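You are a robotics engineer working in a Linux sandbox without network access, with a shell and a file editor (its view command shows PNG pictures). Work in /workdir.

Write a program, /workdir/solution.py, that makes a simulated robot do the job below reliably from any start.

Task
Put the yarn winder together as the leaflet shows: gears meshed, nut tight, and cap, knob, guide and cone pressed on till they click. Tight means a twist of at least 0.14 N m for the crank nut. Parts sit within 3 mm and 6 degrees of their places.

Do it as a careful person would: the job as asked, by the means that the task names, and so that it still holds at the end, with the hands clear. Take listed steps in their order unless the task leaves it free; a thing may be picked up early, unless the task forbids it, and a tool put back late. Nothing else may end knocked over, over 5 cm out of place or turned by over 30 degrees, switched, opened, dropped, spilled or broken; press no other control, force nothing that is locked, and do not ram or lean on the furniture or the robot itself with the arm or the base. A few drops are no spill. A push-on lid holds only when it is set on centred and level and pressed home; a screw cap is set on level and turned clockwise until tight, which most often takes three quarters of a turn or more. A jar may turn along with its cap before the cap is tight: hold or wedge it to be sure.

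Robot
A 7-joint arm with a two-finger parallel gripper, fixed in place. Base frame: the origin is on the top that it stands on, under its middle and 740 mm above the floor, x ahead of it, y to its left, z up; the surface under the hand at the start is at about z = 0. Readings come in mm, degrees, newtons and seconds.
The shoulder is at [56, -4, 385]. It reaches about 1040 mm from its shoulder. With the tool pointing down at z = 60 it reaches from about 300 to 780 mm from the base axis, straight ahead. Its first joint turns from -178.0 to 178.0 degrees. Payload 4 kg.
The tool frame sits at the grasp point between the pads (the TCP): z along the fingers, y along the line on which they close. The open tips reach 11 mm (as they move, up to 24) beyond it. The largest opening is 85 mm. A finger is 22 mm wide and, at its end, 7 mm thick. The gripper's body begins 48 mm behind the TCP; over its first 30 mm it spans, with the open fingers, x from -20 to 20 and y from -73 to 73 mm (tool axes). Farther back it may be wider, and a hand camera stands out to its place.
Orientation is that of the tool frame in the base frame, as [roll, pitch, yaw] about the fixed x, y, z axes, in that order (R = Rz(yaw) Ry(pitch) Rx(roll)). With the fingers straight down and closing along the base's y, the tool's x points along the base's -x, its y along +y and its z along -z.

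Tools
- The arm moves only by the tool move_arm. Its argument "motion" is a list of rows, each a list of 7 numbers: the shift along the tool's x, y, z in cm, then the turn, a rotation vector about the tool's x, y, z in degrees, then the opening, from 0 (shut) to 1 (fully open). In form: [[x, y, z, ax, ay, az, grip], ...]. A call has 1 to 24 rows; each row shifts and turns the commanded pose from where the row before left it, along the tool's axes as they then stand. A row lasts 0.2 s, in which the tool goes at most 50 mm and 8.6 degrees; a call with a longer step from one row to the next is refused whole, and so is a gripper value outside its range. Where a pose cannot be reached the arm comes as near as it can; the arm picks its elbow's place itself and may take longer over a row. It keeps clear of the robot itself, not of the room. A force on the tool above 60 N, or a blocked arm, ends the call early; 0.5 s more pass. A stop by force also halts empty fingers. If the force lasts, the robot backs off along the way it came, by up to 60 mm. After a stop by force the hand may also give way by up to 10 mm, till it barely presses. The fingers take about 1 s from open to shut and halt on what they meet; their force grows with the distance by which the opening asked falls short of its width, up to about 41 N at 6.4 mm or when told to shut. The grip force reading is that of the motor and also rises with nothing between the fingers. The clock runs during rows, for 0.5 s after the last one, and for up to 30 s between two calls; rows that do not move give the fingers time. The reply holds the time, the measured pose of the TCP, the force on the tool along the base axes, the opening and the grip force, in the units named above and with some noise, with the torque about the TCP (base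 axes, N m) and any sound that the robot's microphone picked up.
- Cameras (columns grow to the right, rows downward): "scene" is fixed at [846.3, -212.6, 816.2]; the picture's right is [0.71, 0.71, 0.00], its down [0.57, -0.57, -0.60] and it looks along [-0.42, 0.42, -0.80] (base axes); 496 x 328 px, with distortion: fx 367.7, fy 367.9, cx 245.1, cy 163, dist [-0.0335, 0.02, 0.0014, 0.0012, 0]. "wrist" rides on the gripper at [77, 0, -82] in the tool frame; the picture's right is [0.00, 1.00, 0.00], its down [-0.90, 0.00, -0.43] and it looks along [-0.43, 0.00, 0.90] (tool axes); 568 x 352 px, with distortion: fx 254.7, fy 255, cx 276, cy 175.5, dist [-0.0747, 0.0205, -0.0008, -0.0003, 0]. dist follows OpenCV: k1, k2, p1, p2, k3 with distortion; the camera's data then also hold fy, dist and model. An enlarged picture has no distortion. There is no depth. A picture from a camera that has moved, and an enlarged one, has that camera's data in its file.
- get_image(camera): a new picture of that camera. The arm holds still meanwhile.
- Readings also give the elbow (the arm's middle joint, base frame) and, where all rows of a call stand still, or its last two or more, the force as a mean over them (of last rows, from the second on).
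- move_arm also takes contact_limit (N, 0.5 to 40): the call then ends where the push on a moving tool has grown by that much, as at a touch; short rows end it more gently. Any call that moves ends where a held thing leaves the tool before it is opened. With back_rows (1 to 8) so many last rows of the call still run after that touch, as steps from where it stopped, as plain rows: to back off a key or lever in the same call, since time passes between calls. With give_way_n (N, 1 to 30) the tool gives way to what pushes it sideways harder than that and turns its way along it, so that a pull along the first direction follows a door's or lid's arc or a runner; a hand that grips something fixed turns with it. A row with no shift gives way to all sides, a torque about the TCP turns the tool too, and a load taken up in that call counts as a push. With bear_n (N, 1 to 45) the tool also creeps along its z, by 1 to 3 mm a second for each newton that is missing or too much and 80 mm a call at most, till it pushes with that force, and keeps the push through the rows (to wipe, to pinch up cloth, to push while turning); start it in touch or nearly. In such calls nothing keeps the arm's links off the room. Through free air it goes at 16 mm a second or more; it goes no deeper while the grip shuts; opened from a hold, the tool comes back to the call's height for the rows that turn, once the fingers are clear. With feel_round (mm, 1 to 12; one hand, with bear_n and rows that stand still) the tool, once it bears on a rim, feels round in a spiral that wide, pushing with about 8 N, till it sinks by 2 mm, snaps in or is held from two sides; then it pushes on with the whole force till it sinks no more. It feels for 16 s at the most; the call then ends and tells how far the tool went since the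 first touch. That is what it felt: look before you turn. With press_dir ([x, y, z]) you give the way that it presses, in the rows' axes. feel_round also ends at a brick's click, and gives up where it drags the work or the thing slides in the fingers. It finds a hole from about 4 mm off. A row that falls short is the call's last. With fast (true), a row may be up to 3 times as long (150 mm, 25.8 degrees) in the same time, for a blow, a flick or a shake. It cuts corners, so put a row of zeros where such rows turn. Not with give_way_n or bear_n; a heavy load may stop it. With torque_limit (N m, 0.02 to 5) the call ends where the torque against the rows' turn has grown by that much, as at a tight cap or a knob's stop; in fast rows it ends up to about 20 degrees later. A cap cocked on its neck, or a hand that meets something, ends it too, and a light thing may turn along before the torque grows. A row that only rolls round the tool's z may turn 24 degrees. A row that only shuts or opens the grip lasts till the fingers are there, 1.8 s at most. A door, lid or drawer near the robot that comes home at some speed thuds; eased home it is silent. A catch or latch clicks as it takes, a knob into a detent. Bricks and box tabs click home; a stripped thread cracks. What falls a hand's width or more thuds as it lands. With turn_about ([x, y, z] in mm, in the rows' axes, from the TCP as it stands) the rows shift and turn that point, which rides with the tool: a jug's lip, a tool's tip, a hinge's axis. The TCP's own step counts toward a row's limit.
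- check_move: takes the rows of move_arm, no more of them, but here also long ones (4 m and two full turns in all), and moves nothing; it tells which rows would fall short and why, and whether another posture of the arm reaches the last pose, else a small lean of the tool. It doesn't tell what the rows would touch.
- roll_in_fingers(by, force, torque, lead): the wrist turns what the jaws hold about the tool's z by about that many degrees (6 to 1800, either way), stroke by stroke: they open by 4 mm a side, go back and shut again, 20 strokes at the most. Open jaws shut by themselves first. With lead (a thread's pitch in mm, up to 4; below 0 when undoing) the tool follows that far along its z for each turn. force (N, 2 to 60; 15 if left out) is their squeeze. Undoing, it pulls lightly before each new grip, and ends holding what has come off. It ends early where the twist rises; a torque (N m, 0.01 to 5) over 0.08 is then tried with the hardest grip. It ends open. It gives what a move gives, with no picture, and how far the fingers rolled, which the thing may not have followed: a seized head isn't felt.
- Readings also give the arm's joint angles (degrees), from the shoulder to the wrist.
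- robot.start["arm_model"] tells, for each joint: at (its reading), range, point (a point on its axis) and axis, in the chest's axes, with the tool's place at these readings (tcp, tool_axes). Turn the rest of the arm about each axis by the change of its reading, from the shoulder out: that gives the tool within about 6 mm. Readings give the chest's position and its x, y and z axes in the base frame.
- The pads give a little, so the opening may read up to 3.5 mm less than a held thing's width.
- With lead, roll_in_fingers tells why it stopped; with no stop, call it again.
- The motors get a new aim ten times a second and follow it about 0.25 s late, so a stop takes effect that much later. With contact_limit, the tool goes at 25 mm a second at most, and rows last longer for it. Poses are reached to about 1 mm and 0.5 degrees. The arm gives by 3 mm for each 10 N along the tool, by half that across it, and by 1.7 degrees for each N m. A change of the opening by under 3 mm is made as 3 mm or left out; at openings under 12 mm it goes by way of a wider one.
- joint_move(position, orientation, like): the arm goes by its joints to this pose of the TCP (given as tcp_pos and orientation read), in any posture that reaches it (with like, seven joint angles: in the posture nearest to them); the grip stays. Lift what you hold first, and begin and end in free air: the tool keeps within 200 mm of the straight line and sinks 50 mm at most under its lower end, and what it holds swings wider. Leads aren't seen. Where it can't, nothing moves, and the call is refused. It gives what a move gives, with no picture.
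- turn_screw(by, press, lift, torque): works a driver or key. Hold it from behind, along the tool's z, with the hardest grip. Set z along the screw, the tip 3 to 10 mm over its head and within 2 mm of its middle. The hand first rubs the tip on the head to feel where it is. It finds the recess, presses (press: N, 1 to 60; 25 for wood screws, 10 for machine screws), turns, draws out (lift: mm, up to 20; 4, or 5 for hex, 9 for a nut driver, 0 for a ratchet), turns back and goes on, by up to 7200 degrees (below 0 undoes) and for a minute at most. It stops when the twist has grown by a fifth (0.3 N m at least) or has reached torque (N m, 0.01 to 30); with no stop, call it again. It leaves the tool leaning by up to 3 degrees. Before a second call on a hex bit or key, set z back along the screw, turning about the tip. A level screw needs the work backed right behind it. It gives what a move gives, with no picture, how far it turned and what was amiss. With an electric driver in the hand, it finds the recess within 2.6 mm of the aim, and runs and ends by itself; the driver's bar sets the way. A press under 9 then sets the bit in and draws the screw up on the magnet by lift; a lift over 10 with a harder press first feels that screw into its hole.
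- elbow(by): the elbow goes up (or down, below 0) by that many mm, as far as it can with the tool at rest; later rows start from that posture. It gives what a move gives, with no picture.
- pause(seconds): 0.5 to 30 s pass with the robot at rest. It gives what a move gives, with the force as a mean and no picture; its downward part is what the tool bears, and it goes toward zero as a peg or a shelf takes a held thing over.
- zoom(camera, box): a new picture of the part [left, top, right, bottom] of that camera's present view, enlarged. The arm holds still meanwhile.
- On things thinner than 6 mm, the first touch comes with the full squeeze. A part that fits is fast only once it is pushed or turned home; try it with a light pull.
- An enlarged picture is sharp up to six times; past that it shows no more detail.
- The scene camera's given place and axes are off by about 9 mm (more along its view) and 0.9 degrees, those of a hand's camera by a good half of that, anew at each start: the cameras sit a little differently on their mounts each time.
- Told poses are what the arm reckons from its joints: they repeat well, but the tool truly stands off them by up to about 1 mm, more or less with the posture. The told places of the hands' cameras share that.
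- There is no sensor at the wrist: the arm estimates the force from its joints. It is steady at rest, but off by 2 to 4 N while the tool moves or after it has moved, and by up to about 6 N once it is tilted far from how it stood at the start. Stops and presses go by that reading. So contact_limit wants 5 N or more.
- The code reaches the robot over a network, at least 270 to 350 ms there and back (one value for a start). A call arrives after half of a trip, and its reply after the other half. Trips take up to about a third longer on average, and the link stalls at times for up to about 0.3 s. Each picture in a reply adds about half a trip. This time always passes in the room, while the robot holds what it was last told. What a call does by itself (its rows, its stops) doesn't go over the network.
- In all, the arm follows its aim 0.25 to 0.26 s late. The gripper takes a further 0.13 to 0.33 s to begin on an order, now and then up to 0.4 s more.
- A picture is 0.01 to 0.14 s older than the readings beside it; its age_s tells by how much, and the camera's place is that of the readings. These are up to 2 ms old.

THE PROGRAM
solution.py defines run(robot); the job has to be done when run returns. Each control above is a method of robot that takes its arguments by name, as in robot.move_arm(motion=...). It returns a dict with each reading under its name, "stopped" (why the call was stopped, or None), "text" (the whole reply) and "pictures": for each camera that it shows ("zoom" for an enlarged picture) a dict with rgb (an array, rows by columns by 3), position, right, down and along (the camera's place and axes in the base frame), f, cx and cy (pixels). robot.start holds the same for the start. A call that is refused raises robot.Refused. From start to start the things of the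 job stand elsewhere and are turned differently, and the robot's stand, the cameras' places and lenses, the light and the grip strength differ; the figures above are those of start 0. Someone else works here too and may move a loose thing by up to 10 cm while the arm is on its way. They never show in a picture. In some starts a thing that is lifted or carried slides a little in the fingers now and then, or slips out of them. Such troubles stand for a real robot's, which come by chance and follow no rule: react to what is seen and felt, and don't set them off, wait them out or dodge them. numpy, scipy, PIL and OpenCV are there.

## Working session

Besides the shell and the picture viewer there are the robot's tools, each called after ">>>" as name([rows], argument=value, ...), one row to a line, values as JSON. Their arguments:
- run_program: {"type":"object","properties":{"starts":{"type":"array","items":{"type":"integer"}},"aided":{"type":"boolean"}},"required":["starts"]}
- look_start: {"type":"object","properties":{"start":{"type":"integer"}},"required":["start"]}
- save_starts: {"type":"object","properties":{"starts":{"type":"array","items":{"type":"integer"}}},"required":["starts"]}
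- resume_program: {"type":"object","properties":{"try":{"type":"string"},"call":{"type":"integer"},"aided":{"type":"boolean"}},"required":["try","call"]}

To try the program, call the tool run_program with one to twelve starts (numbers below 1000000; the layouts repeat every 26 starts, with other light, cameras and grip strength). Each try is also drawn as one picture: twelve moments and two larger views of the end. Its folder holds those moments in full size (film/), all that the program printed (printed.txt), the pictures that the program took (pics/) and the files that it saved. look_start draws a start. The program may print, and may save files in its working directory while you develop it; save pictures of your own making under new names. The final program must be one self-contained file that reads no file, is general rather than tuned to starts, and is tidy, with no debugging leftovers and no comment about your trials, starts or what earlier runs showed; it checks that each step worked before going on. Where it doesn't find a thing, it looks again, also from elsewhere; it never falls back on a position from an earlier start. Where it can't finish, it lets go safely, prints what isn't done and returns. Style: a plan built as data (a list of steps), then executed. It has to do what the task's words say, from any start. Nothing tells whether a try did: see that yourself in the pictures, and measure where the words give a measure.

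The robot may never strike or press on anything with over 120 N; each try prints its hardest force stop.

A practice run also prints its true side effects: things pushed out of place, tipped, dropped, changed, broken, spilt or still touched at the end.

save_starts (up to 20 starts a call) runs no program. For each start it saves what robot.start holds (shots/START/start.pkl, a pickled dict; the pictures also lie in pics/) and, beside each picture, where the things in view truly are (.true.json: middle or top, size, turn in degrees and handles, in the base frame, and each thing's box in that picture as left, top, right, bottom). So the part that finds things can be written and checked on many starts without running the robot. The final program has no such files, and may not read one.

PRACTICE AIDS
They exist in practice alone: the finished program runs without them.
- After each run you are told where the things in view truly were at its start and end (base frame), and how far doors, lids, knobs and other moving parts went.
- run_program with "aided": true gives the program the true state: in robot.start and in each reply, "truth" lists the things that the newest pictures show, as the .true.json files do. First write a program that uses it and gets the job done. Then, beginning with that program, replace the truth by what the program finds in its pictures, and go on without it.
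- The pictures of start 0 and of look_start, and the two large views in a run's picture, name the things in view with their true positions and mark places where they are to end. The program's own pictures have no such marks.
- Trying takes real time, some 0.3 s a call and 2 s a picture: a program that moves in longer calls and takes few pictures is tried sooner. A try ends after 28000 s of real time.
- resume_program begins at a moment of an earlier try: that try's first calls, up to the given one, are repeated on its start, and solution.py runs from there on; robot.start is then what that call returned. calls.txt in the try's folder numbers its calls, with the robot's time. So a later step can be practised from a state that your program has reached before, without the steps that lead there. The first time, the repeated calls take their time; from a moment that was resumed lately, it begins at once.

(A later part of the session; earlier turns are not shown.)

```bash
cd /workdir && cat src/60_hand.py
```

```text
# ----------------------------------------------------------------------------------------- hand

HOVER = 16.0
NEAR = 230.0


class Hand:
    """Moves about the room, looks at things, and takes and leaves parts."""

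    def __init__(self, robot):
        self.arm = Arm(robot)
        self.camera = Camera(self.arm)
        self.world = World(self.camera)
        self.load = None
        self.goal = self.arm.pose
        self.rays = {}

    @property
    def load_pose(self):
        return self.arm.pose @ inverse(self.load.hold)

    def swing(self, joints, piece=50):
        """Goes by the joints, in pieces that keep the tool near a straight line."""
        start = self.arm.joints
        count = math.ceil(np.abs((joints - start) * (1, 1, 1, 1, 1, 1, 0.35)).max() / piece)
        for between in np.linspace(start, joints, count + 1)[1:]:
            try:
                stopped = self.arm.swing(poses_at(between)[0], between)
            except Setback:
                stopped = self.swing(between, piece / 3) if piece > 10 else self.arm.go(poses_at(between)[0])
            self.check_way(stopped)

    def check_way(self, stopped):
        if self.load and (self.arm.gap < self.load.width / 2 or 'left the tool' in self.arm.text):
            part, self.load = self.load.part, None
            self.world.lose(part, self.arm.pose)
            raise Setback(f'the {part.name} slipped out of the fingers')
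        if stopped:
            raise Setback('the hand met something on its way')

    def travel(self, goal, opening=0.0):
        """Goes to the pose by a way that is clear for the hand and its load."""
        arm, room, cloud = self.arm, self.world.room(), np.vstack(hand_clouds(45))
        if self.load:
            cloud = np.vstack([cloud, carry(inverse(self.load.hold), self.load.part.shape.cloud)])
        self.goal = goal
        (first, last), berths = zip(*(way_out(pose, cloud, room) for pose in (arm.pose, goal)))
        if first[2, 3] > arm.pose[2, 3]:
            self.check_way(arm.go(first))
        for joints in route(np.array([arm.joints, joints_for(last)[0]]), berths, cloud, room):
            self.swing(joints)
        arm.opening = opening
        self.check_way(arm.go(goal))

    def look_at(self, point, distance, wish, *subjects):
        self.travel(viewpoint(point, distance, wish, self.camera, self.arm.joints, self.world.room(),
                              self.world.solids(*subjects, *self.world.doubted)))

    def look_anew(self, thing, point, distance):
        """Looks at the point from a slant and a side that suit the thing and have not just been used for it."""
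        used = self.rays.setdefault(thing, [])
        face = self.world.poses[thing][:3, :3] @ thing.face if thing in self.world.poses else np.zeros(3)

        def wish(backs, joints):
            slant = np.degrees(np.arccos(np.clip(backs[:, 2], -1, 1)))
            return 0.6 * np.abs(slant - 30) - 40 * backs @ face + sum(35 * (backs @ ray > 0.85) for ray in used[-3:])

        self.look_at(point, distance, wish, thing)
        used.append(unit((self.arm.pose @ self.camera.place)[:3, 3] - point))

    def seek(self, thing):
        """Looks from one place after another until the thing is found."""
        for looks, point in enumerate(self.world.leads(thing)):
            if thing not in self.world.doubted:
                break
            if looks == 3 and thing.grip:
                self.world.fallen.add(thing)
            with contextlib.suppress(Setback):
                self.look_anew(thing, point, 340)
                self.world.glance()
        if thing in self.world.doubted:
            raise Setback(f'the {thing.name} is nowhere to be seen')

    def inspect(self, thing):
        """Measures where the thing lies, from close by."""
        for _ in range(3):
            self.seek(thing)
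            middle = self.world.middle(thing)
            self.look_anew(thing, middle, NEAR)
            self.world.doubted.add(thing)
            self.world.examine(thing, middle)
            self.world.glance()
            if thing not in self.world.doubted and length(self.world.middle(thing) - middle) < 40:
                return
        raise Setback(f'the {thing.name} cannot be made out')

    def approach(self, part, width, hold):
        """Brings the open fingers about the part, following it if it lies a little otherwise."""
        arm, world = self.arm, self.world
        self.travel(world.poses[part] @ hold @ frame(-UP * STANDOFF), width + PLAY)
        find = world.measure(part, world.poses[part], (2, 2, 0.5, 1.5, 1.5, 3))
        if find.score < part.sure / 2 or length(carry(find.pose, part.shape.middle) - world.middle(part)) > 3.5:
            raise Setback(f'the {part.name} is not where it was seen')
        world.poses[part] = find.pose
        grasp = find.pose @ hold
        if arm.go(grasp @ frame(-UP * 40)) or arm.feel(grasp, 9, 5):
            self.withdraw()
            raise Setback(f'the fingers met something beside the {part.name}')

    def take(self, plan):
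        arm, part = self.arm, plan.part
        self.approach(part, plan.width, plan.hold)
        arm.jaws(0)
        if not 0.8 * plan.width - 1 < arm.gap < 1.1 * plan.width + 2:
            arm.jaws(plan.width + PLAY)
            self.withdraw()
            raise Setback(f'the fingers did not close on the {part.name}')
        pose = self.world.poses.pop(part)
        self.load = replace(plan, hold=inverse(pose) @ arm.pose, source=pose)
        self.lift(24)

    def lift(self, height):
        self.check_way(self.arm.slide(UP * height, 8, rest=0))

    def hover(self, target, height):
        """Brings the load to this height over the target, and sees how it lies in the fingers by now."""
        arm, load = self.arm, self.load
        self.travel(shifted(target, UP * height) @ load.hold)
        load.hold = inverse(self.world.held_pose(load.part, self.load_pose, arm.pose[:3, :3])) @ arm.pose

    def let_go(self, idle):
        """Eases off, opens the fingers and draws them back."""
        self.arm.bear(1, idle)
        load, self.world.poses[self.load.part], self.load = self.load, self.load_pose, None
        self.arm.jaws(load.width + PLAY)
        self.withdraw()

    def withdraw(self):
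        self.arm.slide(-self.arm.aim[:3, 2] * STANDOFF, 11)

    def lower_load(self):
        """Lowers the load until it touches, and leaves it there."""
        part, idle = self.load.part, self.arm.force
        drop = carry(self.load_pose, part.shape.cloud)[:, 2].min() + 8
        self.arm.feel(shifted(self.arm.aim, -UP * drop), 6)
        self.check_way(False)
        self.let_go(idle)
        self.world.fallen.add(part)

    def put_down(self, target):
        self.hover(target, HOVER + 6)
        self.check_way(self.arm.go(shifted(target, UP * HOVER) @ self.load.hold))
        self.lower_load()

    def park_load(self):
        """Leaves the load on free table, or else where it came from."""
        load, room = self.load, self.world.room()
        plan = transfer(load.part, self.load_pose, Holds(load.width, load.hold[None], np.zeros(1)),
                        *parking(load.part, self.arm.pose[:3, 3], room), room)
        self.put_down(plan.target if plan else load.source)

    def lay(self, plan):
        self.take(plan)
        self.put_down(plan.target)

    def set_aside(self, part):
        """Moves the part to where it is out of the way. Tells whether that can be done."""
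        self.inspect(part)
        plan = next(layings(part, self.world.poses[part], self.world.room(part), self.arm.joints), None)
        if plan:
            self.lay(plan)
        return plan is not None
```

```bash
cd /workdir && cat src/70_job.py
```

```text
# ------------------------------------------------------------------------------------------ job

SPINS = np.arange(0, 360, 15)
NUT_TWIST, NUT_PITCH = 0.2, 1.0
ATTEMPTS = 6
EASY = 80


@dataclass(frozen=True, eq=False)
class Seat:
    """Where a part ends on its host, and how far above that it meets its post.

    `slants` bounds the hand's slant from the part's axis; `wishes` prices the part's SPINS.
    """
    part: Thing
    host: Thing
    place: np.ndarray
    entry: float
    slants: tuple = (0, 0)
    wishes: np.ndarray = field(default_factory=lambda: np.zeros(len(SPINS)))


class Job:
    """The steps of the job. Each checks its result and raises a Setback if that is amiss."""

    def __init__(self, robot):
        self.hand = Hand(robot)
        self.arm, self.camera, self.world = self.hand.arm, self.hand.camera, self.hand.world
        self.surveys = 0

    def survey(self):
        """Looks over the whole table from high up and finds the base."""
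        arm, world = self.arm, self.world
        foot = SHOULDER * (1, 1, 0)
        out = (arm.pose[:3, 3] - foot) * (1, 1, 0)
        high = shifted(arm.aim, UP * max(0, 400 - arm.aim[2, 3]))
        arm.opening = 0.0
        arm.go(high, shifted(high, -unit(out) * max(0, length(out) - 430)))
        spin, side = math.copysign(160, arm.joints[6]), math.copysign(1, out[1])
        views = []
        for bearing in side * (np.array([50, 0, -50]) + (0, 20, -20)[self.surveys % 3]):
            lookout = frame(foot + turn(0, 0, bearing) @ (370, 0, 500), turn(0, 0, bearing + spin) @ DOWN)
            self.hand.swing(joints_for(lookout)[0])
            views.append(self.camera.wide())
        self.surveys += 1
        world.views += views
        self.camera.balance(views)
        find = max((world.recognise(view, BASE, point) for view in views for point in world.sightings(view, BASE)[:2]),
                   key=lambda find: find.score, default=Find())
        if find.score < 0.22:
            raise Setback('the base is nowhere to be seen')
        world.map_out(find.pose)

    def calibrate(self):
        """Measures the base from three sides, and with that how the camera truly sits on the hand."""
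        world, camera, sides = self.world, self.camera, []
        for spin in np.array([110, 0, -110]) * math.copysign(1, self.arm.joints[6]):
            self.hand.look_at(world.middle(BASE), 270, lambda backs, joints: np.abs(joints[:, 6] - spin) + 60 * np.abs(backs[:, 2] - 0.85), BASE)
            world.views.append(camera.wide())
            find = world.recognise(world.views[-1], BASE, world.middle(BASE))
            if find.score > BASE.sure / 2:
                views = [camera.close(carry(find.pose, (x, 0, 25)), 60) for x in (-95, -10, 75)]
                find = fit(BASE, find.pose, views, (10, 10, 10, 1, 1, 3), reaches=(3, 2, 1, 0.6, 0.6))
                if find.score > BASE.sure:
                    sides.append((views, find.pose))
        if len(sides) < 3:
            raise Setback('the base could not be measured from all sides')
        for _ in range(4):
            base, misfit = camera.calibrate([(views[1], pose) for views, pose in sides], LANDMARKS)
            sides = [(views, fit(BASE, base, views, (1.5, 1.5, 1.5, 0.2, 0.2, 0.3), reaches=(2, 1, 0.6, 0.6)).pose)
                     for views, _ in sides]
        if misfit > 1.5:
            camera.error = frame()
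            raise Setback('the views of the base disagree')
        world.map_out(base)

    def find_parts(self):
        self.world.glance()
        if GUIDE in self.world.doubted:
            with contextlib.suppress(Setback):
                self.hand.seek(BLOCK)
        for thing in LOOSE:
            if thing.grip:
                self.hand.seek(thing)

    def clear_base(self, *spared):
        """Sets aside the parts that lie on the base or against it, as far as they can be taken."""
        world = self.world
        for part in LOOSE:
            if part.grip and part in world.poses and part not in (*world.fixed, *spared):
                feet = carry(inverse(world.poses[BASE]) @ world.poses[part], part.shape.cloud) * (1, 1, 0)
                if PLATE.distance(feet).min() < 8:
                    self.hand.set_aside(part)

    def home(self, seat):
        return self.world.poses[seat.host] @ seat.place

    def seating(self, seat, pose, room):
        """The best transfer of the part from the pose to its seat, or None."""
        targets = np.array([spun(self.home(seat), spin) for spin in SPINS])
        holds = picks(seat.part, pose, side_holds(seat.part, seat.slants), room, self.arm.joints, 300)
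        return transfer(seat.part, pose, holds, targets, seat.wishes, room)

    def detour(self, seat, pose, room):
        """The transfer that lays the part where it is easiest to take on to its seat, and what that would then cost."""
        best, least = None, math.inf
        for plan in itertools.islice(layings(seat.part, pose, room, self.arm.joints), 12):
            onward = self.seating(seat, plan.target, room)
            if best is None or onward and onward.cost < least:
                best, least = plan, onward.cost if onward else math.inf
            if least < EASY:
                break
        return best, least

    def choose_transfer(self, seat):
        """Plans how to bring the part to its seat; first moves it, or what hems it in, if that helps."""
        hand, world, part = self.hand, self.world, seat.part
        for attempt in range(4):
            hand.inspect(part)
            pose, room = world.poses[part], world.room(part)
            plan = self.seating(seat, pose, room)
            if plan and (attempt or plan.cost < EASY):
                return plan
            detour, onward = self.detour(seat, pose, room)
            if plan and plan.cost < onward + 25:
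                return plan
            if detour:
                hand.lay(detour)
            elif attempt and world.nearest_part(part):
                hand.set_aside(world.nearest_part(part))
        raise Setback(f'there is no way to take the {part.name}')

    def height(self, seat):
        """How far the load is above its seat."""
        return self.hand.load_pose[2, 3] - self.home(seat)[2, 3]

    def thread(self, seat, target):
        """Lowers the load on to its post, feeling for the hole if need be. Gives the force read in free air."""
        hand, arm = self.hand, self.arm
        for search in (4, 8):
            hand.hover(target, seat.entry + HOVER)
            hand.check_way(arm.go(shifted(target, UP * (seat.entry + 7)) @ hand.load.hold))
            idle = arm.force
            arm.feel(shifted(target, -UP * 1.5) @ hand.load.hold, 8)
            hand.check_way(False)
            if self.height(seat) > seat.entry - 4:
                arm.creep([], 10, idle, feel_round=search)
                hand.check_way(False)
            if self.height(seat) < seat.entry - 4:
                return idle
            hand.lift(HOVER)
        raise Setback(f'the {seat.part.name} does not go on to its post')

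    def height_seen(self, seat):
        """How far above its seat the camera shows the part on its post; infinite if it is not there."""
        world, home = self.world, self.home(seat)
        pose = spun(home, heading(home[:3, :3].T @ world.poses[seat.part][:3, 0]))
        view = world.portrait(seat.part, carry(pose, seat.part.shape.middle))
        find = max((fit(seat.part, shifted(pose, UP * rise), [view], (0.5, 0.5, 4, 0.5, 0.5, 4), world.solids(seat.part))
                    for rise in np.arange(0, seat.entry, 6)), key=lambda find: find.support)
        return find.pose[2, 3] - home[2, 3] if find.score > seat.part.sure / 2 else math.inf

    def release(self, seat, idle):
        """Lets go of the part, and checks by feel and by sight that it is down on its seat."""
        felt = self.height(seat)
        self.hand.let_go(idle)
        seen = self.height_seen(seat)
        if seen > 5 or min(seen, felt) > 2:
            self.world.lose(seat.part, self.world.poses[seat.part])
            raise Setback(f'the {seat.part.name} is not down on its seat')

    def mesh(self, seat, idle):
        """Turns a gear to and fro under a light push until its teeth drop between those of its neighbour."""
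        hand, arm = self.hand, self.arm
        for angle in (8, -16, 20, -24, 28, -32):
            if self.height(seat) < 1.5:
                break
            gear = arm.aim @ inverse(hand.load.hold)
            arm.creep([pose @ hand.load.hold for pose in line(gear, spun(gear, angle), swing=2)], 6, idle)
            hand.check_way(False)
            arm.feel(shifted(arm.aim, -UP * (self.height(seat) + 1.5)), 8)
        if self.height(seat) > 6:
            hand.lift(seat.entry)
            raise Setback(f'the {seat.part.name} does not mesh')
        self.release(seat, idle)

    def press(self, seat, idle):
        """Presses harder and harder until the part clicks, and lets go."""
        for force in (14, 20, 26, 32, 38):
            if not self.arm.clicks:
                self.arm.bear(force, idle)
        if not self.arm.clicks:
            self.hand.lift(seat.entry + HOVER)
            raise Setback(f'the {seat.part.name} does not click')
        self.hand.let_go(idle)

    def mount(self, seat, fasten):
        hand, world = self.hand, self.world
        self.clear_base(seat.part)
        if seat.host is not BASE:
            hand.look_anew(seat.host, world.middle(seat.host), NEAR)
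            world.resettle(seat.host)
        plan = self.choose_transfer(seat)
        hand.take(plan)
        self.arm.clicks = 0
        fasten(self, seat, self.thread(seat, plan.target))
        world.fixed.add(seat.part)

    def tighten(self):
        """Screws the nut down until its twist is reached."""
        hand, arm, world = self.hand, self.arm, self.world
        width = NUT.grip.width
        poses = np.array([frame(UP * (6 + fingertip(width)), turn(0, 0, spin) @ DOWN) for spin in SPINS])
        room = world.room(NUT)
        costs = sum(crowding(world.poses[NUT] @ poses @ spun(frame(), back), width + PLAY, room) for back in (45, 90, 135))
        costs = costs + 0.2 * np.abs(joints_for(world.poses[NUT] @ poses)[:, 6] - 90)
        holds = picks(NUT, world.poses[NUT], Holds(width, poses, costs), room, arm.joints, 1)
        if not len(holds.poses):
            raise Setback('the nut cannot be reached from above')
        hand.approach(NUT, width, holds.poses[0])
        for _ in range(6):
            is_tight = arm.screw(900, NUT_TWIST, NUT_PITCH)
            if 'stopped' in arm.text:
                break
        arm.jaws(width + PLAY)
        hand.withdraw()
        seen = self.height_seen(NUT_HOME)
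        if seen < math.inf:
            world.poses[NUT] = shifted(self.home(NUT_HOME), UP * max(seen, 0))
        if not is_tight or seen > 3:
            raise Setback('the nut is not tight')

    def stand_clear(self):
        """Leaves what may still be in the fingers, and raises the hand."""
        for leave in (self.hand.park_load, self.hand.lower_load):
            with contextlib.suppress(Setback):
                if self.hand.load:
                    leave()
        with contextlib.suppress(Setback):
            self.arm.slide(UP * max(0, 260 - self.arm.aim[2, 3]))

    def attempt(self, step):
        """Does the step, again and again if it meets setbacks. Tells whether it is done."""
        for _ in range(ATTEMPTS):
            try:
                if self.hand.load:
                    self.hand.park_load()
                step.action(self, *step.arguments)
                return True
            except Setback as setback:
                print(f'{step.title}: {setback}')
                self.world.snags.append(self.hand.goal)
        return False


@dataclass(frozen=True)
class Step:
    title: str
    action: callable
    arguments: tuple = ()


def mounting(title, fasten, *seat):
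    return Step(title, Job.mount, (Seat(*seat), fasten))


def raised(pose, height):
    return pose @ frame(UP * height)


NUT_HOME = Seat(NUT, BASE, raised(CRANK, 42.3), 13.7)

PLAN = [
    Step('survey the table', Job.survey),
    Step('calibrate the camera', Job.calibrate),
    Step('find the parts', Job.find_parts),
    mounting('put on the small gear', Job.mesh, SMALL_GEAR, BASE, raised(SPINDLE, 18), 32, (0, 72)),
    mounting('mesh the idler gear', Job.mesh, IDLER, BASE, raised(AXLE, 18), 34.5),
    mounting('mesh the crank gear', Job.mesh, CRANK_GEAR, BASE, raised(CRANK, 18), 38, (0, 0), 0.2 * np.abs(wrapped(SPINS + 45))),
    mounting('put on the nut', Job.release, NUT, BASE, raised(CRANK, 48.7), 7.3, (0, 45)),
    Step('tighten the nut', Job.tighten),
    mounting('press on the cap', Job.press, CAP, BASE, raised(AXLE, 43.2), 9.3, (0, 45)),
    mounting('press on the knob', Job.press, KNOB, CRANK_GEAR, CRANK_PIN, 16, (0, 72)),
    mounting('press in the guide', Job.press, GUIDE, BASE, raised(SOCKET, 16.7), 19.3, (54, 80), np.where(SPINS % 180, 40, SPINS / 30)),
    mounting('press on the cone', Job.press, CONE, BASE, raised(SPINDLE, 58), 14, (0, 90)),
]


def run(robot):
    job = Job(robot)
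    for done, step in enumerate(PLAN):
        if not job.attempt(step):
            print('Not done:', ', '.join(step.title for step in PLAN[done:]))
            break
    job.stand_clear()
```

```bash
cd /workdir && cat src/30_vision.py
```

```text
# --------------------------------------------------------------------------------------- vision

@dataclass(frozen=True)
class Colour:
    """A wedge about grey in the plane of log(red / green) and log(blue / green).

    `shades` bounds the log of its brightness against that of the table near it; with `gloss`,
    its dark faces may mirror the table's blue.
    """
    hue: float
    least: float
    most: float
    width: float
    flare: float = 0.0
    shades: tuple = None
    gloss: float = 0.0


TABLE = Colour(136, 0.135, 0.48, 0.12)
BLUE = Colour(134, 0.43, 2.0, 0.2)
BLACK = Colour(-55, -0.145, 0.16, 0.15, shades=(-9, -0.15), gloss=0.4)
GREY = Colour(-55, -0.145, 0.08, 0.08)
WHITE = Colour(-55, -0.145, 0.06, 0.08, shades=(-0.45, 9))
CREAM = Colour(-60, -0.145, 0.22, 0.08, shades=(-0.45, 9))
RED = Colour(-3, 0.2, 3.0, 0.03, 0.25)
YELLOW = Colour(-79, 0.35, 3.0, 0.02, 0.18)
WOOD = Colour(-52, 0.14, 0.7, 0.03, 0.22)
GREY_FROM_TABLE = np.array([0.205, -0.195], np.float32)


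def picture_pose(picture):
    axes = np.array([picture['right'], picture['down'], picture['along']], float).T
    return frame(picture['position'], Rotation.from_matrix(axes).as_matrix())


def sample(image, pixels):
    """The image's values at an array of pixels that has two axes before the last."""
    pixels = np.clip(pixels, -9, 9999).astype(np.float32)
    return cv2.remap(image, pixels[..., 0], pixels[..., 1], cv2.INTER_LINEAR)


def outlines(corners, size, grow=0):
    """A mask of the convex hulls of some sets of pixels."""
    mask = np.zeros(size, np.uint8)
    for pixels in corners:
        hull = cv2.convexHull(np.round(np.clip(pixels, -9999, 9999) * 8).astype(np.int32))
        cv2.fillConvexPoly(mask, hull, 1, shift=3)
    return (cv2.dilate(mask, np.ones((2 * grow + 1,) * 2)) if grow else mask) > 0


class View:
    """One undistorted picture of the hand camera."""

    def __init__(self, picture, camera, gap):
        self.camera, self.told = camera, picture_pose(picture)
        self.tool = self.told @ inverse(camera.place)
        self.hand = [solid.moved(self.tool) for solid in fingers(gap)]
        self.focal, self.centre = picture['f'], np.array([picture['cx'], picture['cy']])
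        self.size = picture['rgb'].shape[:2]
        self.logs = np.log(cv2.GaussianBlur(np.asarray(picture['rgb'], np.float32), (0, 0), 0.8) + 8)
        self.chroma = self.logs[..., ::2] - self.logs[..., 1:2]

    @property
    def eye(self):
        return self.told @ self.camera.error

    def project(self, points):
        local = carry(inverse(self.eye), points)
        return local[..., :2] / np.maximum(local[..., 2:], 1e-3) * self.focal + self.centre

    def shows(self, points, blockers=(), border=3):
        """Which points lie in the picture with neither the hand nor a blocker in front."""
        pixels, eye = self.project(points), self.eye[:3, 3]
        seen = ((pixels >= border) & (pixels < np.array(self.size[::-1]) - 1 - border)).all(-1)
        for solid in (*self.hand, *blockers):
            seen[seen] = ~solid.hides(points[seen], eye)
        return seen

    def grain(self, point):
        """How many mm a pixel spans at the point."""
        return carry(inverse(self.eye), point)[2] / self.focal

    def at_height(self, pixel, height):
        ray = self.eye[:3, :3] @ (*(pixel - self.centre) / self.focal, 1)
        return self.eye[:3, 3] + ray * (height - self.eye[2, 3]) / ray[2]

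    def cover(self, solids, grow=0):
        return outlines([self.project(solid.corners) for solid in solids], self.size, grow)

    def shade(self):
        """The log of each pixel's brightness against that of the table near it."""
        light, table = self.logs.mean(2), self.likeness(TABLE) + 1e-4
        sums = cv2.GaussianBlur(cv2.resize(np.dstack([light * table, table]), (48, 30), interpolation=cv2.INTER_AREA),
                                (0, 0), self.focal / 100)
        return light - cv2.resize(sums[..., 0] / sums[..., 1], self.size[::-1])

    def likeness(self, colour):
        """For each pixel, from 0 to 1, how surely it has the colour."""
        axes = turn(0, 0, colour.hue)[:2, :2].astype(np.float32)
        along, across = cv2.split(cv2.transform(self.chroma - self.camera.grey, axes.T))
        least = colour.least + (colour.gloss * np.clip(self.shade + 0.5, -0.6, 0) if colour.gloss else 0)
        inside = np.minimum(np.minimum(along - least, colour.most - along),
                            colour.width + colour.flare * along - np.abs(across))
        if colour.shades:
            inside = np.minimum(inside, 0.2 * np.minimum(self.shade - colour.shades[0], colour.shades[1] - self.shade))
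        return np.clip(0.5 + inside / 0.04, 0, 1)


class Camera:
    """The hand camera, with the error of its told place and the tint in which it shows grey."""

    def __init__(self, arm):
        picture = arm.robot.start['pictures']['wrist']
        self.arm = arm
        self.place = inverse(arm.pose) @ picture_pose(picture)
        self.error = frame()
        self.grey = None
        self.lens = np.array([[picture['f'], 0, picture['cx']], [0, picture['f'], picture['cy']], [0, 0, 1]])
        self.distortion = np.array(picture.get('dist', np.zeros(5)), float)
        self.size = np.array(picture['rgb'].shape[1::-1])

    def take(self, corners):
        reply = self.arm.call('zoom', camera='wrist', box=[int(round(c)) for c in corners])
        return View(reply['pictures']['zoom'], self, self.arm.gap)

    def wide(self):
        return self.take([0, 0, *self.size])

    def close(self, point, radius):
        """An enlarged picture of a ball about the point."""
        local = carry(inverse(self.arm.pose @ self.place @ self.error), point)
        local[2] = max(local[2], 0.5 * length(local))
        pixel = cv2.projectPoints(local[None], np.zeros(3), np.zeros(3), self.lens, self.distortion)[0][0, 0]
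        half = self.size * np.clip(self.lens[0, 0] * radius * length(local) / local[2] ** 2 / self.size[1], 1 / 12, 0.5)
        pixel = np.clip(pixel, half, self.size - half)
        return self.take([*pixel - half, *pixel + half])

    def balance(self, views):
        """Learns the tint of grey from the table, the bluest large thing in the views."""
        chroma = np.vstack([view.chroma[view.logs.mean(2) > 3.8] for view in views])
        blueness = chroma[:, 1] - chroma[:, 0]
        self.grey = np.median(chroma[blueness > np.percentile(blueness, 97) - 0.15], 0) + GREY_FROM_TABLE

    def calibrate(self, measured, marks):
        """Fits the error so that all views agree on a thing that stands on the table.

        `measured` lists each view with the pose that it shows; `marks` are points of the thing.
        Gives the pose that they agree on, and the misfit that is left.
        """
        seen = [(view, view.project(carry(pose, marks)), view.grain(pose[:3, 3])) for view, pose in measured]
        guess = frame(measured[0][1][:3, 3] * (1, 1, 0), turn(0, 0, heading(measured[0][1][:3, 0])))
        slack = np.array([5, 5, 6, 0.6, 0.6, 0.6, 30, 30, 0.5, 0.1, 0.1, 5])

        def misfit(errors):
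            self.error = frame(errors[:3], turn(*errors[3:6]))
            points = carry(guess @ frame(errors[6:9], turn(*errors[9:])), marks)
            return np.r_[errors / slack, np.ravel([(view.project(points) - pixels) * grain / 0.4 for view, pixels, grain in seen])]

        errors = optimize.least_squares(misfit, np.zeros(12)).x
        return guess @ frame(errors[6:9], turn(*errors[9:])), np.sqrt(np.mean(misfit(errors) ** 2))


@dataclass
class Find:
    """A fitted pose, the share of its edges that were found, and their number beyond chance."""
    pose: np.ndarray = None
    score: float = 0.0
    support: float = -math.inf

    def beats(self, other):
        """Whether this is so much the better fit that chance does not explain it."""
        return self.support > other.support + 4 and self.score > 1.3 * other.score


def find_edges(view, like, shape, pose, reach, blockers):
    """Seeks the shape's edges within `reach` mm of where the pose puts them.

    Gives for each edge point in view its place, the direction of the search, the offset found
    and a weight, and also what share of the points was in view.
    """
    eye = view.eye[:3, 3]
    points, tangents, outward = shape.edges(carry(inverse(pose), eye))
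    points = carry(pose, points)
    seen = view.shows(points, blockers)
    points, tangents, outward = points[seen], tangents[seen] @ pose[:3, :3].T, outward[seen] @ pose[:3, :3].T
    if len(points) < 4:
        return np.zeros((0, 3)), np.zeros((0, 3)), np.zeros(0), np.zeros(0), 0.0
    across = unit(np.cross(points - eye, tangents))
    across[(across * outward).sum(1) < 0] *= -1
    grain = view.grain(points.mean(0))
    reach = max(reach, 2 * grain)
    count = math.ceil(2 * reach / grain) + 6
    offsets = np.arange(-count, count + 1) * grain / 2
    pixels = view.project(points)
    strides = view.project(points + across) - pixels
    lines = pixels[:, None] + strides[:, None] * offsets[:, None]
    aside = unit(strides[:, None, ::-1] * (1, -1))
    profiles = np.mean([sample(view.logs, lines + aside * k) for k in (-1.5, 0, 1.5)], 0)
    slope = np.linalg.norm(profiles[:, 6:-4] - profiles[:, 4:-6], axis=2)
    before, peak, after = slope[:, :-2], slope[:, 1:-1], slope[:, 2:]
    colours = sample(like, lines)
    inner, outer = colours[:, :-12], colours[:, 12:]
    fitting = np.where(outward.any(1)[:, None], (0.15 + 0.85 * inner) * (1 - 0.35 * outer), 0.7)
    weights = np.clip((peak - 0.015) / 0.07, 0, 1) * fitting * (peak >= after) * (peak > before)
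    offsets = offsets[6:-6]
    best = np.arange(len(points)), (weights * np.exp(-(offsets / reach) ** 2)).argmax(1)
    bend = np.minimum(before[best] - 2 * peak[best] + after[best], -1e-9)
    found = offsets[best[1]] + np.clip((before[best] - after[best]) / bend, -1, 1) * grain / 4
    return points, across, found, weights[best], seen.mean()


def fit(thing, pose, views, slack, blockers=(), axes=np.eye(3), reaches=(4, 2, 1, 0.6)):
    """Moves the pose until the thing's edges lie on those in the views.

    `slack` says how far it may be off along and about `axes`.
    """
    likes = [view.likeness(thing.colour) for view in views]
    stiffness, total = 1 / np.square(slack), np.zeros(6)
    for reach in reaches:
        pivot = carry(pose, thing.shape.middle)
        rows, offsets, weights, grains, shares = [], [], [], [], []
        for view, like in zip(views, likes):
            points, across, found, weight, share = find_edges(view, like, thing.shape, pose, reach, blockers)
            rows.append(np.c_[across @ axes, np.radians(np.cross(points - pivot, across) @ axes)])
            offsets.append(found)
            weights.append(weight)
            grains.append(np.full(len(found), view.grain(pivot)))
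            shares.append(share)
        rows, offsets, weights, grains = map(np.concatenate, (rows, offsets, weights, grains))
        if len(rows) < 8:
            return Find(pose)
        noise, step = np.maximum(0.25, 0.7 * grains), np.zeros(6)
        for spread in np.linspace(reach, reach / 4, 8):
            trust = weights / (1 + ((offsets - rows @ step) / np.maximum(spread, noise)) ** 2) ** 2 / (2 * noise) ** 2
            step = np.linalg.solve(rows.T @ (rows * trust[:, None]) + np.diag(stiffness),
                                   rows.T @ (offsets * trust) - stiffness * total)
        total += step
        pose = frame(pivot + axes @ step[:3], turn(*axes @ step[3:])) @ shifted(pose, -pivot)
    agreement = weights * np.exp(-((offsets - rows @ step) / (2 * noise)) ** 2)
    return Find(pose, agreement.mean() * min(1.0, 2 * max(shares)), (agreement - 0.22).sum())


def match_silhouettes(view, evidence, shape, poses):
    """Slides each pose, at its height, to where its silhouette takes in the most evidence.

    The poses share the place of their middle. Gives them best first, each with its mean evidence.
    """
    cells = 64
    middle = carry(poses[0], shape.middle)
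    scale = shape.radius / 16 / view.grain(middle)
    corner = view.project(middle) - scale * cells / 2
    patch = sample(cv2.GaussianBlur(evidence, (0, 0), scale / 2.5),
                   corner + scale * np.dstack(np.meshgrid(*[np.arange(cells)] * 2)))
    corners = [(view.project(solid.corners @ poses[:, :3, :3].transpose(0, 2, 1) + poses[:, None, :3, 3]) - corner) / scale
               for solid in shape.bulk]
    stamps = np.array([outlines(pixels, (cells, cells)) for pixels in zip(*corners)], np.float32)
    sums = fft.irfft2(fft.rfft2(patch) * fft.rfft2(stamps).conj())
    sums = np.roll(sums, (14, 14), (1, 2))[:, :29, :29].reshape(len(poses), -1)
    matches = []
    for i in np.argsort(-sums.max(1))[:200]:
        down, right = np.array(divmod(sums[i].argmax(), 29)) - 14
        was = carry(poses[i], shape.middle)
        now = view.at_height(view.project(was) + scale * np.array([right, down]), was[2])
        matches.append((shifted(poses[i], now - was), sums[i].max() / stamps[i].sum()))
    return matches
```

```bash
cd /workdir && cat src/40_world.py
```

```text
# --------------------------------------------------------------------------------------- things

@dataclass(frozen=True, eq=False)
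class Grip:
    """The round stretch of a part that the pads may close on, and its length if it can be held by its ends."""
    width: float
    low: float
    high: float
    ends: float = 0.0
    axis: np.ndarray = field(default_factory=frame)


@dataclass(frozen=True, eq=False)
class Rest:
    """A way to lie: the tilts of the thing's axis, and how many headings and rolls tell it apart."""
    tilts: tuple = (0,)
    headings: int = 1
    rolls: int = 1
    floor: float = 0.0
    slack: tuple = (10, 10, 0.5, 0.3, 0.3, 10)


@dataclass(frozen=True, eq=False)
class Thing:
    """Its first rest is the one that it comes in. `settle` decides what its outline leaves open.

    `face` points to the side from which it is best seen; a fit has to score `sure` to count.
    """
    name: str
    shape: Shape
    colour: Colour
    rests: tuple = ()
    grip: Grip = None
    settle: callable = None
    face: tuple = (0, 0, 0)
    sure: float = 0.3

    def laid(self, axes, floor=0.0):
        """The pose with these axes that has its middle over the origin and its foot on `floor`."""
        middle = axes @ self.shape.middle
        return frame((-middle[0], -middle[1], floor - (self.shape.cloud @ axes[2]).min()), axes)

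    @functools.cache
    def resting(self, rest):
        axis = self.grip.axis[:3, :3] if self.grip else np.eye(3)
        return np.array([self.laid(pointing(yaw, tilt) @ turn(0, 0, roll) @ axis.T, rest.floor)
                         for tilt in rest.tilts for yaw in np.arange(0, 360, 360 / rest.headings)
                         for roll in np.arange(0, 360, 360 / rest.rolls)])


def find_spin(marks, view, pose, blockers):
    """The pose, turned about its z so that the marks lie where the view shows bare metal."""
    poses = [spun(pose, angle) for angle in range(0, 360, 2)]
    points = np.array([carry(turned, marks) for turned in poses])
    metal = sample(cv2.GaussianBlur(view.likeness(GREY), (0, 0), 1.5 / view.grain(pose[:3, 3])), view.project(points))
    return poses[(metal * view.shows(points.reshape(-1, 3), blockers).reshape(metal.shape)).sum(1).argmax()]


def find_pin(view, pose, blockers):
    """The crank gear's pose, turned so that its pin is where the view shows it."""
    pose = find_spin(carry(CRANK_PIN, np.outer((4, 8, 12, 16), UP)), view, pose, blockers)
    found = fit(PIN, pose @ CRANK_PIN, [view], (2, 2, 0.5, 0.2, 0.2, 1), blockers, reaches=(2, 1, 0.6))
    return spun(pose, heading(carry(inverse(pose), found.pose[:3, 3])))


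def find_bore(view, pose, blockers):
    """The knob's pose, end for end if need be: its groove is nearer to the end with the bore."""
    rim = circle(48)
    rim = rim[rim @ unit(carry(inverse(pose), view.eye[:3, 3]) * (1, 1, 0)) > 0.7] * 8.45
    heights = np.arange(10, 30.1, 0.2)
    light = sample(view.logs.mean(2), view.project(carry(pose, rim + UP * heights[:, None, None]))).mean(1)
    groove = heights[(ndimage.median_filter(light, 21) - light).argmax()]
    return pose if groove < 20 else pose @ frame(UP * 40, turn(180, 0, 0))


def find_hub(view, pose, blockers):
    """The cone's pose, rolled about its barrel so that its slanting hub is where the view shows it."""
    poses = [spun(pose @ BARREL, angle) @ inverse(BARREL) for angle in range(0, 360, 12)]
    flange = [CONE_SHAPE.solids[0].moved(pose), *blockers]
    return max(poses, key=lambda rolled: fit(HUB, rolled, [view], (1,) * 6, flange, reaches=(1.2,)).support)


def lying(tilt):
    return Rest((tilt,), 36, slack=(10, 10, 0.5, 1, 1, 10))


ANY_WAY = (10, 10, 6, 10, 10, 10)
HELD, SLID = (0.5, 0.5, 0.3, 0.5, 2, 0.5), (3, 0.5, 3, 0.5, 6, 0.5)
UPRIGHT, UPSIDE_DOWN, PROPPED = Rest(), Rest((180,)), Rest((15,), 8, floor=2, slack=ANY_WAY)

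BASE = Thing('base', BASE_SHAPE, CREAM, (Rest(headings=72, slack=(10, 10, 8, 0.5, 0.5, 10)),))
LEAFLET = Thing('leaflet', LEAFLET_SHAPE, WHITE)
BLOCK = Thing('peg block', BLOCK_SHAPE, WOOD, (Rest(headings=48),), sure=0.6)
PIN = Thing('crank pin', PIN_SHAPE, GREY)
HUB = Thing('hub of the cone', Shape(CONE_SHAPE.forms[1:], CONE_SHAPE.solids[3:]), WHITE)
SMALL_GEAR = Thing('small gear', SMALL_GEAR_SHAPE, WHITE, (UPRIGHT, lying(108)), Grip(19, 18, 40))
IDLER = Thing('idler gear', IDLER_SHAPE, YELLOW, (UPRIGHT, PROPPED), Grip(19, 12.5, 24))
CRANK_GEAR = Thing('crank gear', CRANK_GEAR_SHAPE, RED, (UPRIGHT, PROPPED), Grip(21.6, 12.5, 24), find_pin)
NUT = Thing('crank nut', NUT_SHAPE, BLACK, (UPRIGHT, lying(90)), Grip(26, 2.5, 15))
CAP = Thing('axle cap', CAP_SHAPE, BLUE, (UPRIGHT, lying(90), UPSIDE_DOWN), Grip(18, 2.2, 13), sure=0.4)
KNOB = Thing('crank knob', KNOB_SHAPE, WOOD, (lying(90), UPRIGHT), Grip(17, 10, 37, ends=40), find_bore, sure=0.45)
GUIDE = Thing('yarn guide', GUIDE_SHAPE, BLACK, (Rest(floor=4, slack=(10, 10, 0.5, 1, 1, 10)), lying(90)),
              Grip(16, 23, 49), functools.partial(find_spin, EYELET))
CONE = Thing('winding cone', CONE_SHAPE, WHITE, (Rest((107, 92, 77), 24, 4, slack=ANY_WAY),),
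             Grip(35, 8, 80, axis=BARREL), find_hub, face=(0, 0, -1), sure=0.38)
LOOSE = (BLOCK, CONE, CRANK_GEAR, IDLER, SMALL_GEAR, GUIDE, NUT, KNOB, CAP)


# ---------------------------------------------------------------------------------------- world

CORNER, EXTENT = np.array([-400.0, -1120.0]), np.array([1680, 2240])
COARSE, FINE = 8, 2
BARE, TALL = -99.0, 900.0


def grid(cell, corner=CORNER, extent=EXTENT):
    """The middles of the cells of a grid on the table, as an array of points by x and y."""
    xs, ys = (start + np.arange(cell / 2, size, cell) for start, size in zip(corner, extent))
    return np.stack(np.broadcast_arrays(xs[:, None], ys, 0.0), -1)


class Room:
    """The height of all that is in the hand's way, over each spot of the table; and poses that led to setbacks."""

    def __init__(self, unknown, clouds, snags):
        self.snags = snags
        self.heights = np.kron(unknown, np.ones((COARSE // FINE,) * 2, np.float32))
        for cloud in clouds:
            np.maximum.at(self.heights, self.cells(cloud), cloud[:, 2])
        self.grown = {}

    def cells(self, points):
        return tuple(np.clip(((points[..., i] - CORNER[i]) / FINE).astype(int), 0, self.heights.shape[i] - 1)
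                     for i in (0, 1))

    def clears(self, poses, cloud, aside, above):
        """For each pose, whether the cloud keeps these distances beside and above everything."""
        if aside not in self.grown:
            cells = round(aside / FINE)
            square = cv2.dilate(self.heights, np.ones((2 * (cells // 2) + 1,) * 2, np.uint8))
            cross = cv2.getStructuringElement(cv2.MORPH_CROSS, (3, 3))
            self.grown[aside] = np.maximum(cv2.dilate(square, cross, iterations=cells - cells // 2), 0)
        points = np.float32(cloud) @ np.float32(poses[:, :3, :3].transpose(0, 2, 1)) + np.float32(poses[:, None, :3, 3])
        return (points[..., 2] > self.grown[aside][self.cells(points)] + above).all(1)

    def space(self, points):
        """How far each point on the table is from the nearest thing."""
        taken = cv2.dilate(self.heights, np.ones((3, 3), np.uint8)) > 0
        return cv2.distanceTransform(np.uint8(~taken), cv2.DIST_L2, 5)[self.cells(points)] * FINE


class World:
    """What the pictures have shown: where the known things are, and how tall the rest may be."""

    def __init__(self, camera):
        self.camera = camera
        self.poses = {}
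        self.doubted = set(LOOSE)
        self.fallen = set()
        self.decoys = []
        self.snags = []
        self.views = []
        self.last_known = {}
        self.fixed = {BASE, LEAFLET}
        self.ground = grid(COARSE)
        self.unknown = np.full(self.ground.shape[:2], TALL, np.float32)

    def solids(self, *without):
        return [solid.moved(pose) for thing, pose in self.poses.items() if thing not in without
                for solid in thing.shape.solids]

    def middle(self, thing):
        return carry(self.poses[thing], thing.shape.middle)

    def room(self, *without):
        out = self.ground - SHOULDER
        radius, ahead = np.hypot(out[..., 0], out[..., 1]), out[..., 0] > 0.25 * np.abs(out[..., 1])
        unknown = np.where(radius < np.where(ahead, 490, 230), np.minimum(self.unknown, 300), self.unknown)
        unknown[STAND.solids[0].distance(self.ground) < 12] = BARE
        if LEAFLET in self.poses:
            unknown[LEAFLET_SHAPE.solids[1].moved(self.poses[LEAFLET]).distance(self.ground) < 14] = BARE
        clouds = [carry(pose, thing.shape.cloud) for thing, pose in self.poses.items() if thing not in without]
        return Room(unknown, [STAND.cloud, *clouds], self.snags)

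    def carve(self, view):
        """Lowers the unknown to the lines of sight that end on the table or on a known thing."""
        free = cv2.morphologyEx(np.uint8(view.likeness(TABLE) > 0.5), cv2.MORPH_CLOSE, np.ones((3, 3), np.uint8))
        count, labels, stats, _ = cv2.connectedComponentsWithStats(free)
        free = (labels > 0) & (stats[labels, cv2.CC_STAT_AREA] > 1500)
        free = (free | view.cover(self.solids(LEAFLET, *self.doubted), 4)) & ~view.cover(view.hand, 3)
        for level in range(0, 450, 15):
            higher = self.unknown > level
            columns, rows = np.round(np.clip(view.project(self.ground[higher] + UP * level), -1, 9999)).astype(int).T
            seen = (columns >= 0) & (rows >= 0) & (columns < view.size[1]) & (rows < view.size[0])
            seen[seen] = free[rows[seen], columns[seen]]
            self.unknown[higher] = np.where(seen, level or BARE, self.unknown[higher])

    def map_out(self, base):
        """Starts afresh from this pose of the base and the views taken so far."""
        self.poses = {BASE: frame(base[:3, 3] * (1, 1, 0), turn(0, 0, heading(base[:3, 0])))}
        self.unknown[:] = TALL
        for view in self.views:
            self.carve(view)
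        self.place_leaflet()

    def place_leaflet(self):
        """Finds the leaflet by its lower edge: a line of its length that faces the base, with table in front."""
        along = np.arange(-200, 201, 10)
        marks = [(x, y, -1) for x in along for y in (10, 26)] + [(x, y, 1) for x in along for y in (-10, -22)]
        marks = np.array(marks + [(x, y, 3) for x in (-238, -224, 224, 238) for y in (-10, 0, 10)], float)
        bare = np.float32(self.unknown < 0) * 2 - 1
        best = 0.45
        for yaw in range(-24, 25, 2):
            axes = spun(self.poses[BASE], yaw)[:3, :3]
            feet = carry(self.poses[BASE], grid(6, (-150, 50), (300, 300)).reshape(-1, 3))
            cells = (feet[:, None, :2] + marks[:, :2] @ axes[:2, :2].T - CORNER) / COARSE - 0.5
            scores = sample(bare, cells[..., ::-1]) @ marks[:, 2] / np.abs(marks[:, 2]).sum()
            if scores.max() > best:
                best, self.poses[LEAFLET] = scores.max(), frame(feet[scores.argmax()] * (1, 1, 0), axes)

    def evidence(self, view, thing):
        """For each pixel: 1 where it may show the thing, below 0 where it shows something else."""
        like = view.likeness(thing.colour)
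        evidence = like - (1 - like) * (0.3 + 0.7 * view.likeness(TABLE))
        alike = [other for other in self.poses if other not in (thing, *self.doubted)
                 and (other is LEAFLET or other.colour is thing.colour or {other.colour, thing.colour} == {CREAM, WHITE})]
        others = [solid.moved(self.poses[other]) for other in alike for solid in other.shape.solids]
        evidence[view.cover(view.hand + others, 2)] = -0.1
        return evidence

    def sightings(self, view, thing):
        """Places where the view shows a patch of the thing's colour and size on the table."""
        bulk = thing.shape.bulk[0].moved(thing.resting(thing.rests[0])[0])
        size = np.sqrt(np.sort(bulk.half)[1:].prod())
        centre = self.poses.get(BASE, frame(view.eye[:3, 3]))[:2, 3]
        points = grid(max(2.5, size / 4), centre - 620, (1240, 1240)) + UP * bulk.pose[2, 3]
        pixels, spread = view.project(points), size / max(2.5, size / 4)
        like = sample(np.maximum(self.evidence(view, thing), 0), pixels)
        table = cv2.GaussianBlur(sample(view.likeness(TABLE), pixels), (0, 0), 1.6 * spread)
        near, round_about = (cv2.GaussianBlur(like, (0, 0), k * spread) for k in (0.55, 1.6))
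        promise = (near - round_about) * np.minimum(table * 4, 1) * (STAND.solids[0].distance(points) > 20)
        peaks = (promise > 0.15) & (promise == ndimage.maximum_filter(promise, int(3 * spread)))
        far = np.linalg.norm(points[peaks][:, :2] - centre, axis=1) / 480
        return list(points[peaks][np.argsort(-promise[peaks] / (1 + far ** 6))])

    def floor_under(self, view, thing, point):
        """The height of the surface that a fallen thing lies on, if the view shows it at the point."""
        tops = [0.0]
        for other in (self.fixed | {BLOCK}) & set(self.poses) - {LEAFLET}:
            bulk = other.shape.bulk[0].moved(self.poses[other])
            top = bulk.corners[:, 2].max()
            if bulk.distance(view.at_height(view.project(point), top + 10) - UP * 11) < 0:
                tops.append(top)
        return max(tops) if thing in self.fallen else 0.0

    def holders(self, thing):
        """The poses in which the thing may stand in a holder."""
        return [self.poses[BLOCK] @ hole for hole in BLOCK_HOLES] if thing is GUIDE and BLOCK in self.poses else []

    def guesses(self, view, thing, point):
        """Poses, each with its slack, that may explain the thing's colour near the point."""
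        if thing in self.poses and length(self.middle(thing) - point) < 25:
            yield self.poses[thing], (3, 3, 0.5, 1, 1, 3)
        if self.holders(thing):
            yield from ((pose, (2, 2, 0.5, 1, 1, 3)) for pose in self.holders(thing)
                        if length(pose[:2, 3] - point[:2]) < 40)
            if thing not in self.fallen:
                return
        evidence = self.evidence(view, thing)
        for rest in thing.rests if thing in self.fallen else thing.rests[:1]:
            poses = thing.resting(rest).copy()
            poses[:, 2, 3] += self.floor_under(view, thing, point)
            poses[:, :2, 3] += view.at_height(view.project(point), carry(poses[0], thing.shape.middle)[2])[:2]
            tried, matches = [], match_silhouettes(view, evidence, thing.shape, poses)
            for pose, fill in matches:
                axis = (pose @ thing.grip.axis)[:3, 2] if thing.grip else pose[:3, 0]
                is_new = all(angle_between(axis, other) > 12 for other in tried)
                if is_new and len(tried) < 6 and fill > max(0.1, 0.7 * matches[0][1]):
                    tried.append(axis)
                    yield pose, rest.slack

    def recognise(self, view, thing, point):
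        """The find that best explains what the view shows near the point."""
        blockers = self.solids(thing, *self.doubted)

        def best_fit(guesses):
            reaches = np.geomspace(max(2.0, thing.shape.radius / 10), 0.6, 5)
            return max(((fit(thing, pose, [view], slack, blockers, reaches=reaches), slack) for pose, slack in guesses),
                       key=lambda pair: pair[0].support, default=(Find(), None))

        best, slack = best_fit(self.guesses(view, thing, point))
        if 0 < best.score < thing.sure + 0.15 and thing.shape.radius < 45:
            best, _ = best_fit((shifted(best.pose, step), slack) for step in [0 * UP, *circle(6) * 3.5, *circle(9) * 7.5])
        if thing in self.fallen and best.score > 0:
            leaning = fit(thing, best.pose, [view], ANY_WAY, blockers)
            best, slack = (leaning, ANY_WAY) if leaning.beats(best) else (best, slack)
        if thing.settle and best.score > thing.sure / 2:
            best = fit(thing, thing.settle(view, best.pose, blockers), [view], slack, blockers, reaches=(2, 1, 0.6))
        return best

    def portrait(self, thing, point):
        return self.camera.close(point, 1.25 * thing.shape.radius + 12)

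    def examine(self, thing, point):
        """Takes a close picture at the point and tells whether the thing is there; notes its pose."""
        find = self.recognise(self.portrait(thing, point), thing, point)
        if find.score > thing.sure:
            self.poses[thing], self.last_known[thing] = find.pose, carry(find.pose, thing.shape.middle)
            self.doubted.discard(thing)
        else:
            self.decoys.append((thing, point))
        return find.score > thing.sure

    def measure(self, thing, pose, slack):
        """Takes a close picture of the thing and fits it."""
        view = self.portrait(thing, carry(pose, thing.shape.middle))
        return fit(thing, pose, [view], slack, self.solids(thing, *self.doubted))

    def held_pose(self, part, pose, axes):
        """The pose of a part in the fingers: as reckoned, unless a close picture clearly shows that it has slid."""
        view = self.portrait(part, carry(pose, part.shape.middle))
        for _ in range(2):
            held, slid = (fit(part, pose, [view], slack, axes=axes) for slack in (HELD, SLID))
            if slid.beats(held) and slid.score > part.sure:
                pose = slid.pose
        return pose

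    def resettle(self, thing):
        """Sees how a thing that sits on its post is turned by now."""
        self.poses[thing] = thing.settle(self.portrait(thing, self.middle(thing)), self.poses[thing], self.solids(thing))

    def lose(self, thing, pose):
        """Notes that the thing has fallen somewhere near the pose."""
        self.doubted.add(thing)
        self.fallen.add(thing)
        self.last_known[thing] = pose[:3, 3] * (1, 1, 0)

    def promising(self, thing, points):
        """The points, with those last at which the thing was sought in vain."""
        return sorted(points, key=lambda point: sum(sought is thing and length(point - decoy) < 25
                                                    for sought, decoy in self.decoys))

    def leads(self, thing):
        """Places about which to look for the thing, the likeliest first."""
        if thing in self.last_known:
            yield from [self.last_known[thing]] * 2
        elif self.holders(thing):
            yield from [self.middle(BLOCK)] * 2
        else:
            seen = [self.sightings(view, thing)[:2] for view in self.views]
            yield from self.promising(thing, [point for points in itertools.zip_longest(*seen)
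                                              for point in points if point is not None])[:3]
        yield from self.middle(BASE) + np.vstack([np.zeros(3), circle(8) * 300])

    def nearest_part(self, part):
        """The loose part that lies closest to this one, if any is within a finger's reach."""
        cloud = carry(self.poses[part], part.shape.cloud)
        gaps = {other: min(solid.moved(self.poses[other]).distance(cloud).min() for solid in other.shape.solids)
                for other in self.poses if other.grip and other not in (part, *self.fixed)}
        return min((other for other in gaps if gaps[other] < 60), key=gaps.get, default=None)

    def has_left(self, view, thing):
        """Whether the view shows bare table where the thing was."""
        bulk = thing.shape.bulk[0]
        points = carry(self.poses[thing] @ bulk.pose, circle(8) * bulk.half * 0.5)
        points = points[view.shows(points, self.solids(thing), 8)]
        bare = view.likeness(TABLE) - view.likeness(thing.colour)
        return len(points) > 4 and np.median(sample(bare, view.project(points)[None])) > 0.5

    def glance(self):
        """Takes a wide picture, notices what has moved, and seeks all that is in doubt."""
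        view = self.camera.wide()
        self.doubted |= {thing for thing in self.poses if thing not in self.fixed and self.has_left(view, thing)}
        if GUIDE in self.doubted - self.fallen:
            self.doubted.add(BLOCK)
        for thing in LOOSE:
            if thing in self.doubted:
                points = [carry(pose, thing.shape.middle) for pose in self.holders(thing)]
                if thing in self.fallen or not points:
                    points += self.sightings(view, thing)
                points = [point for point in points if view.shows(point[None], border=12)[0]
                          and angle_between(view.eye[:3, 3] - point, UP) < 55]
                any(self.examine(thing, point) for point in self.promising(thing, points)[:2])
        self.carve(view)
```

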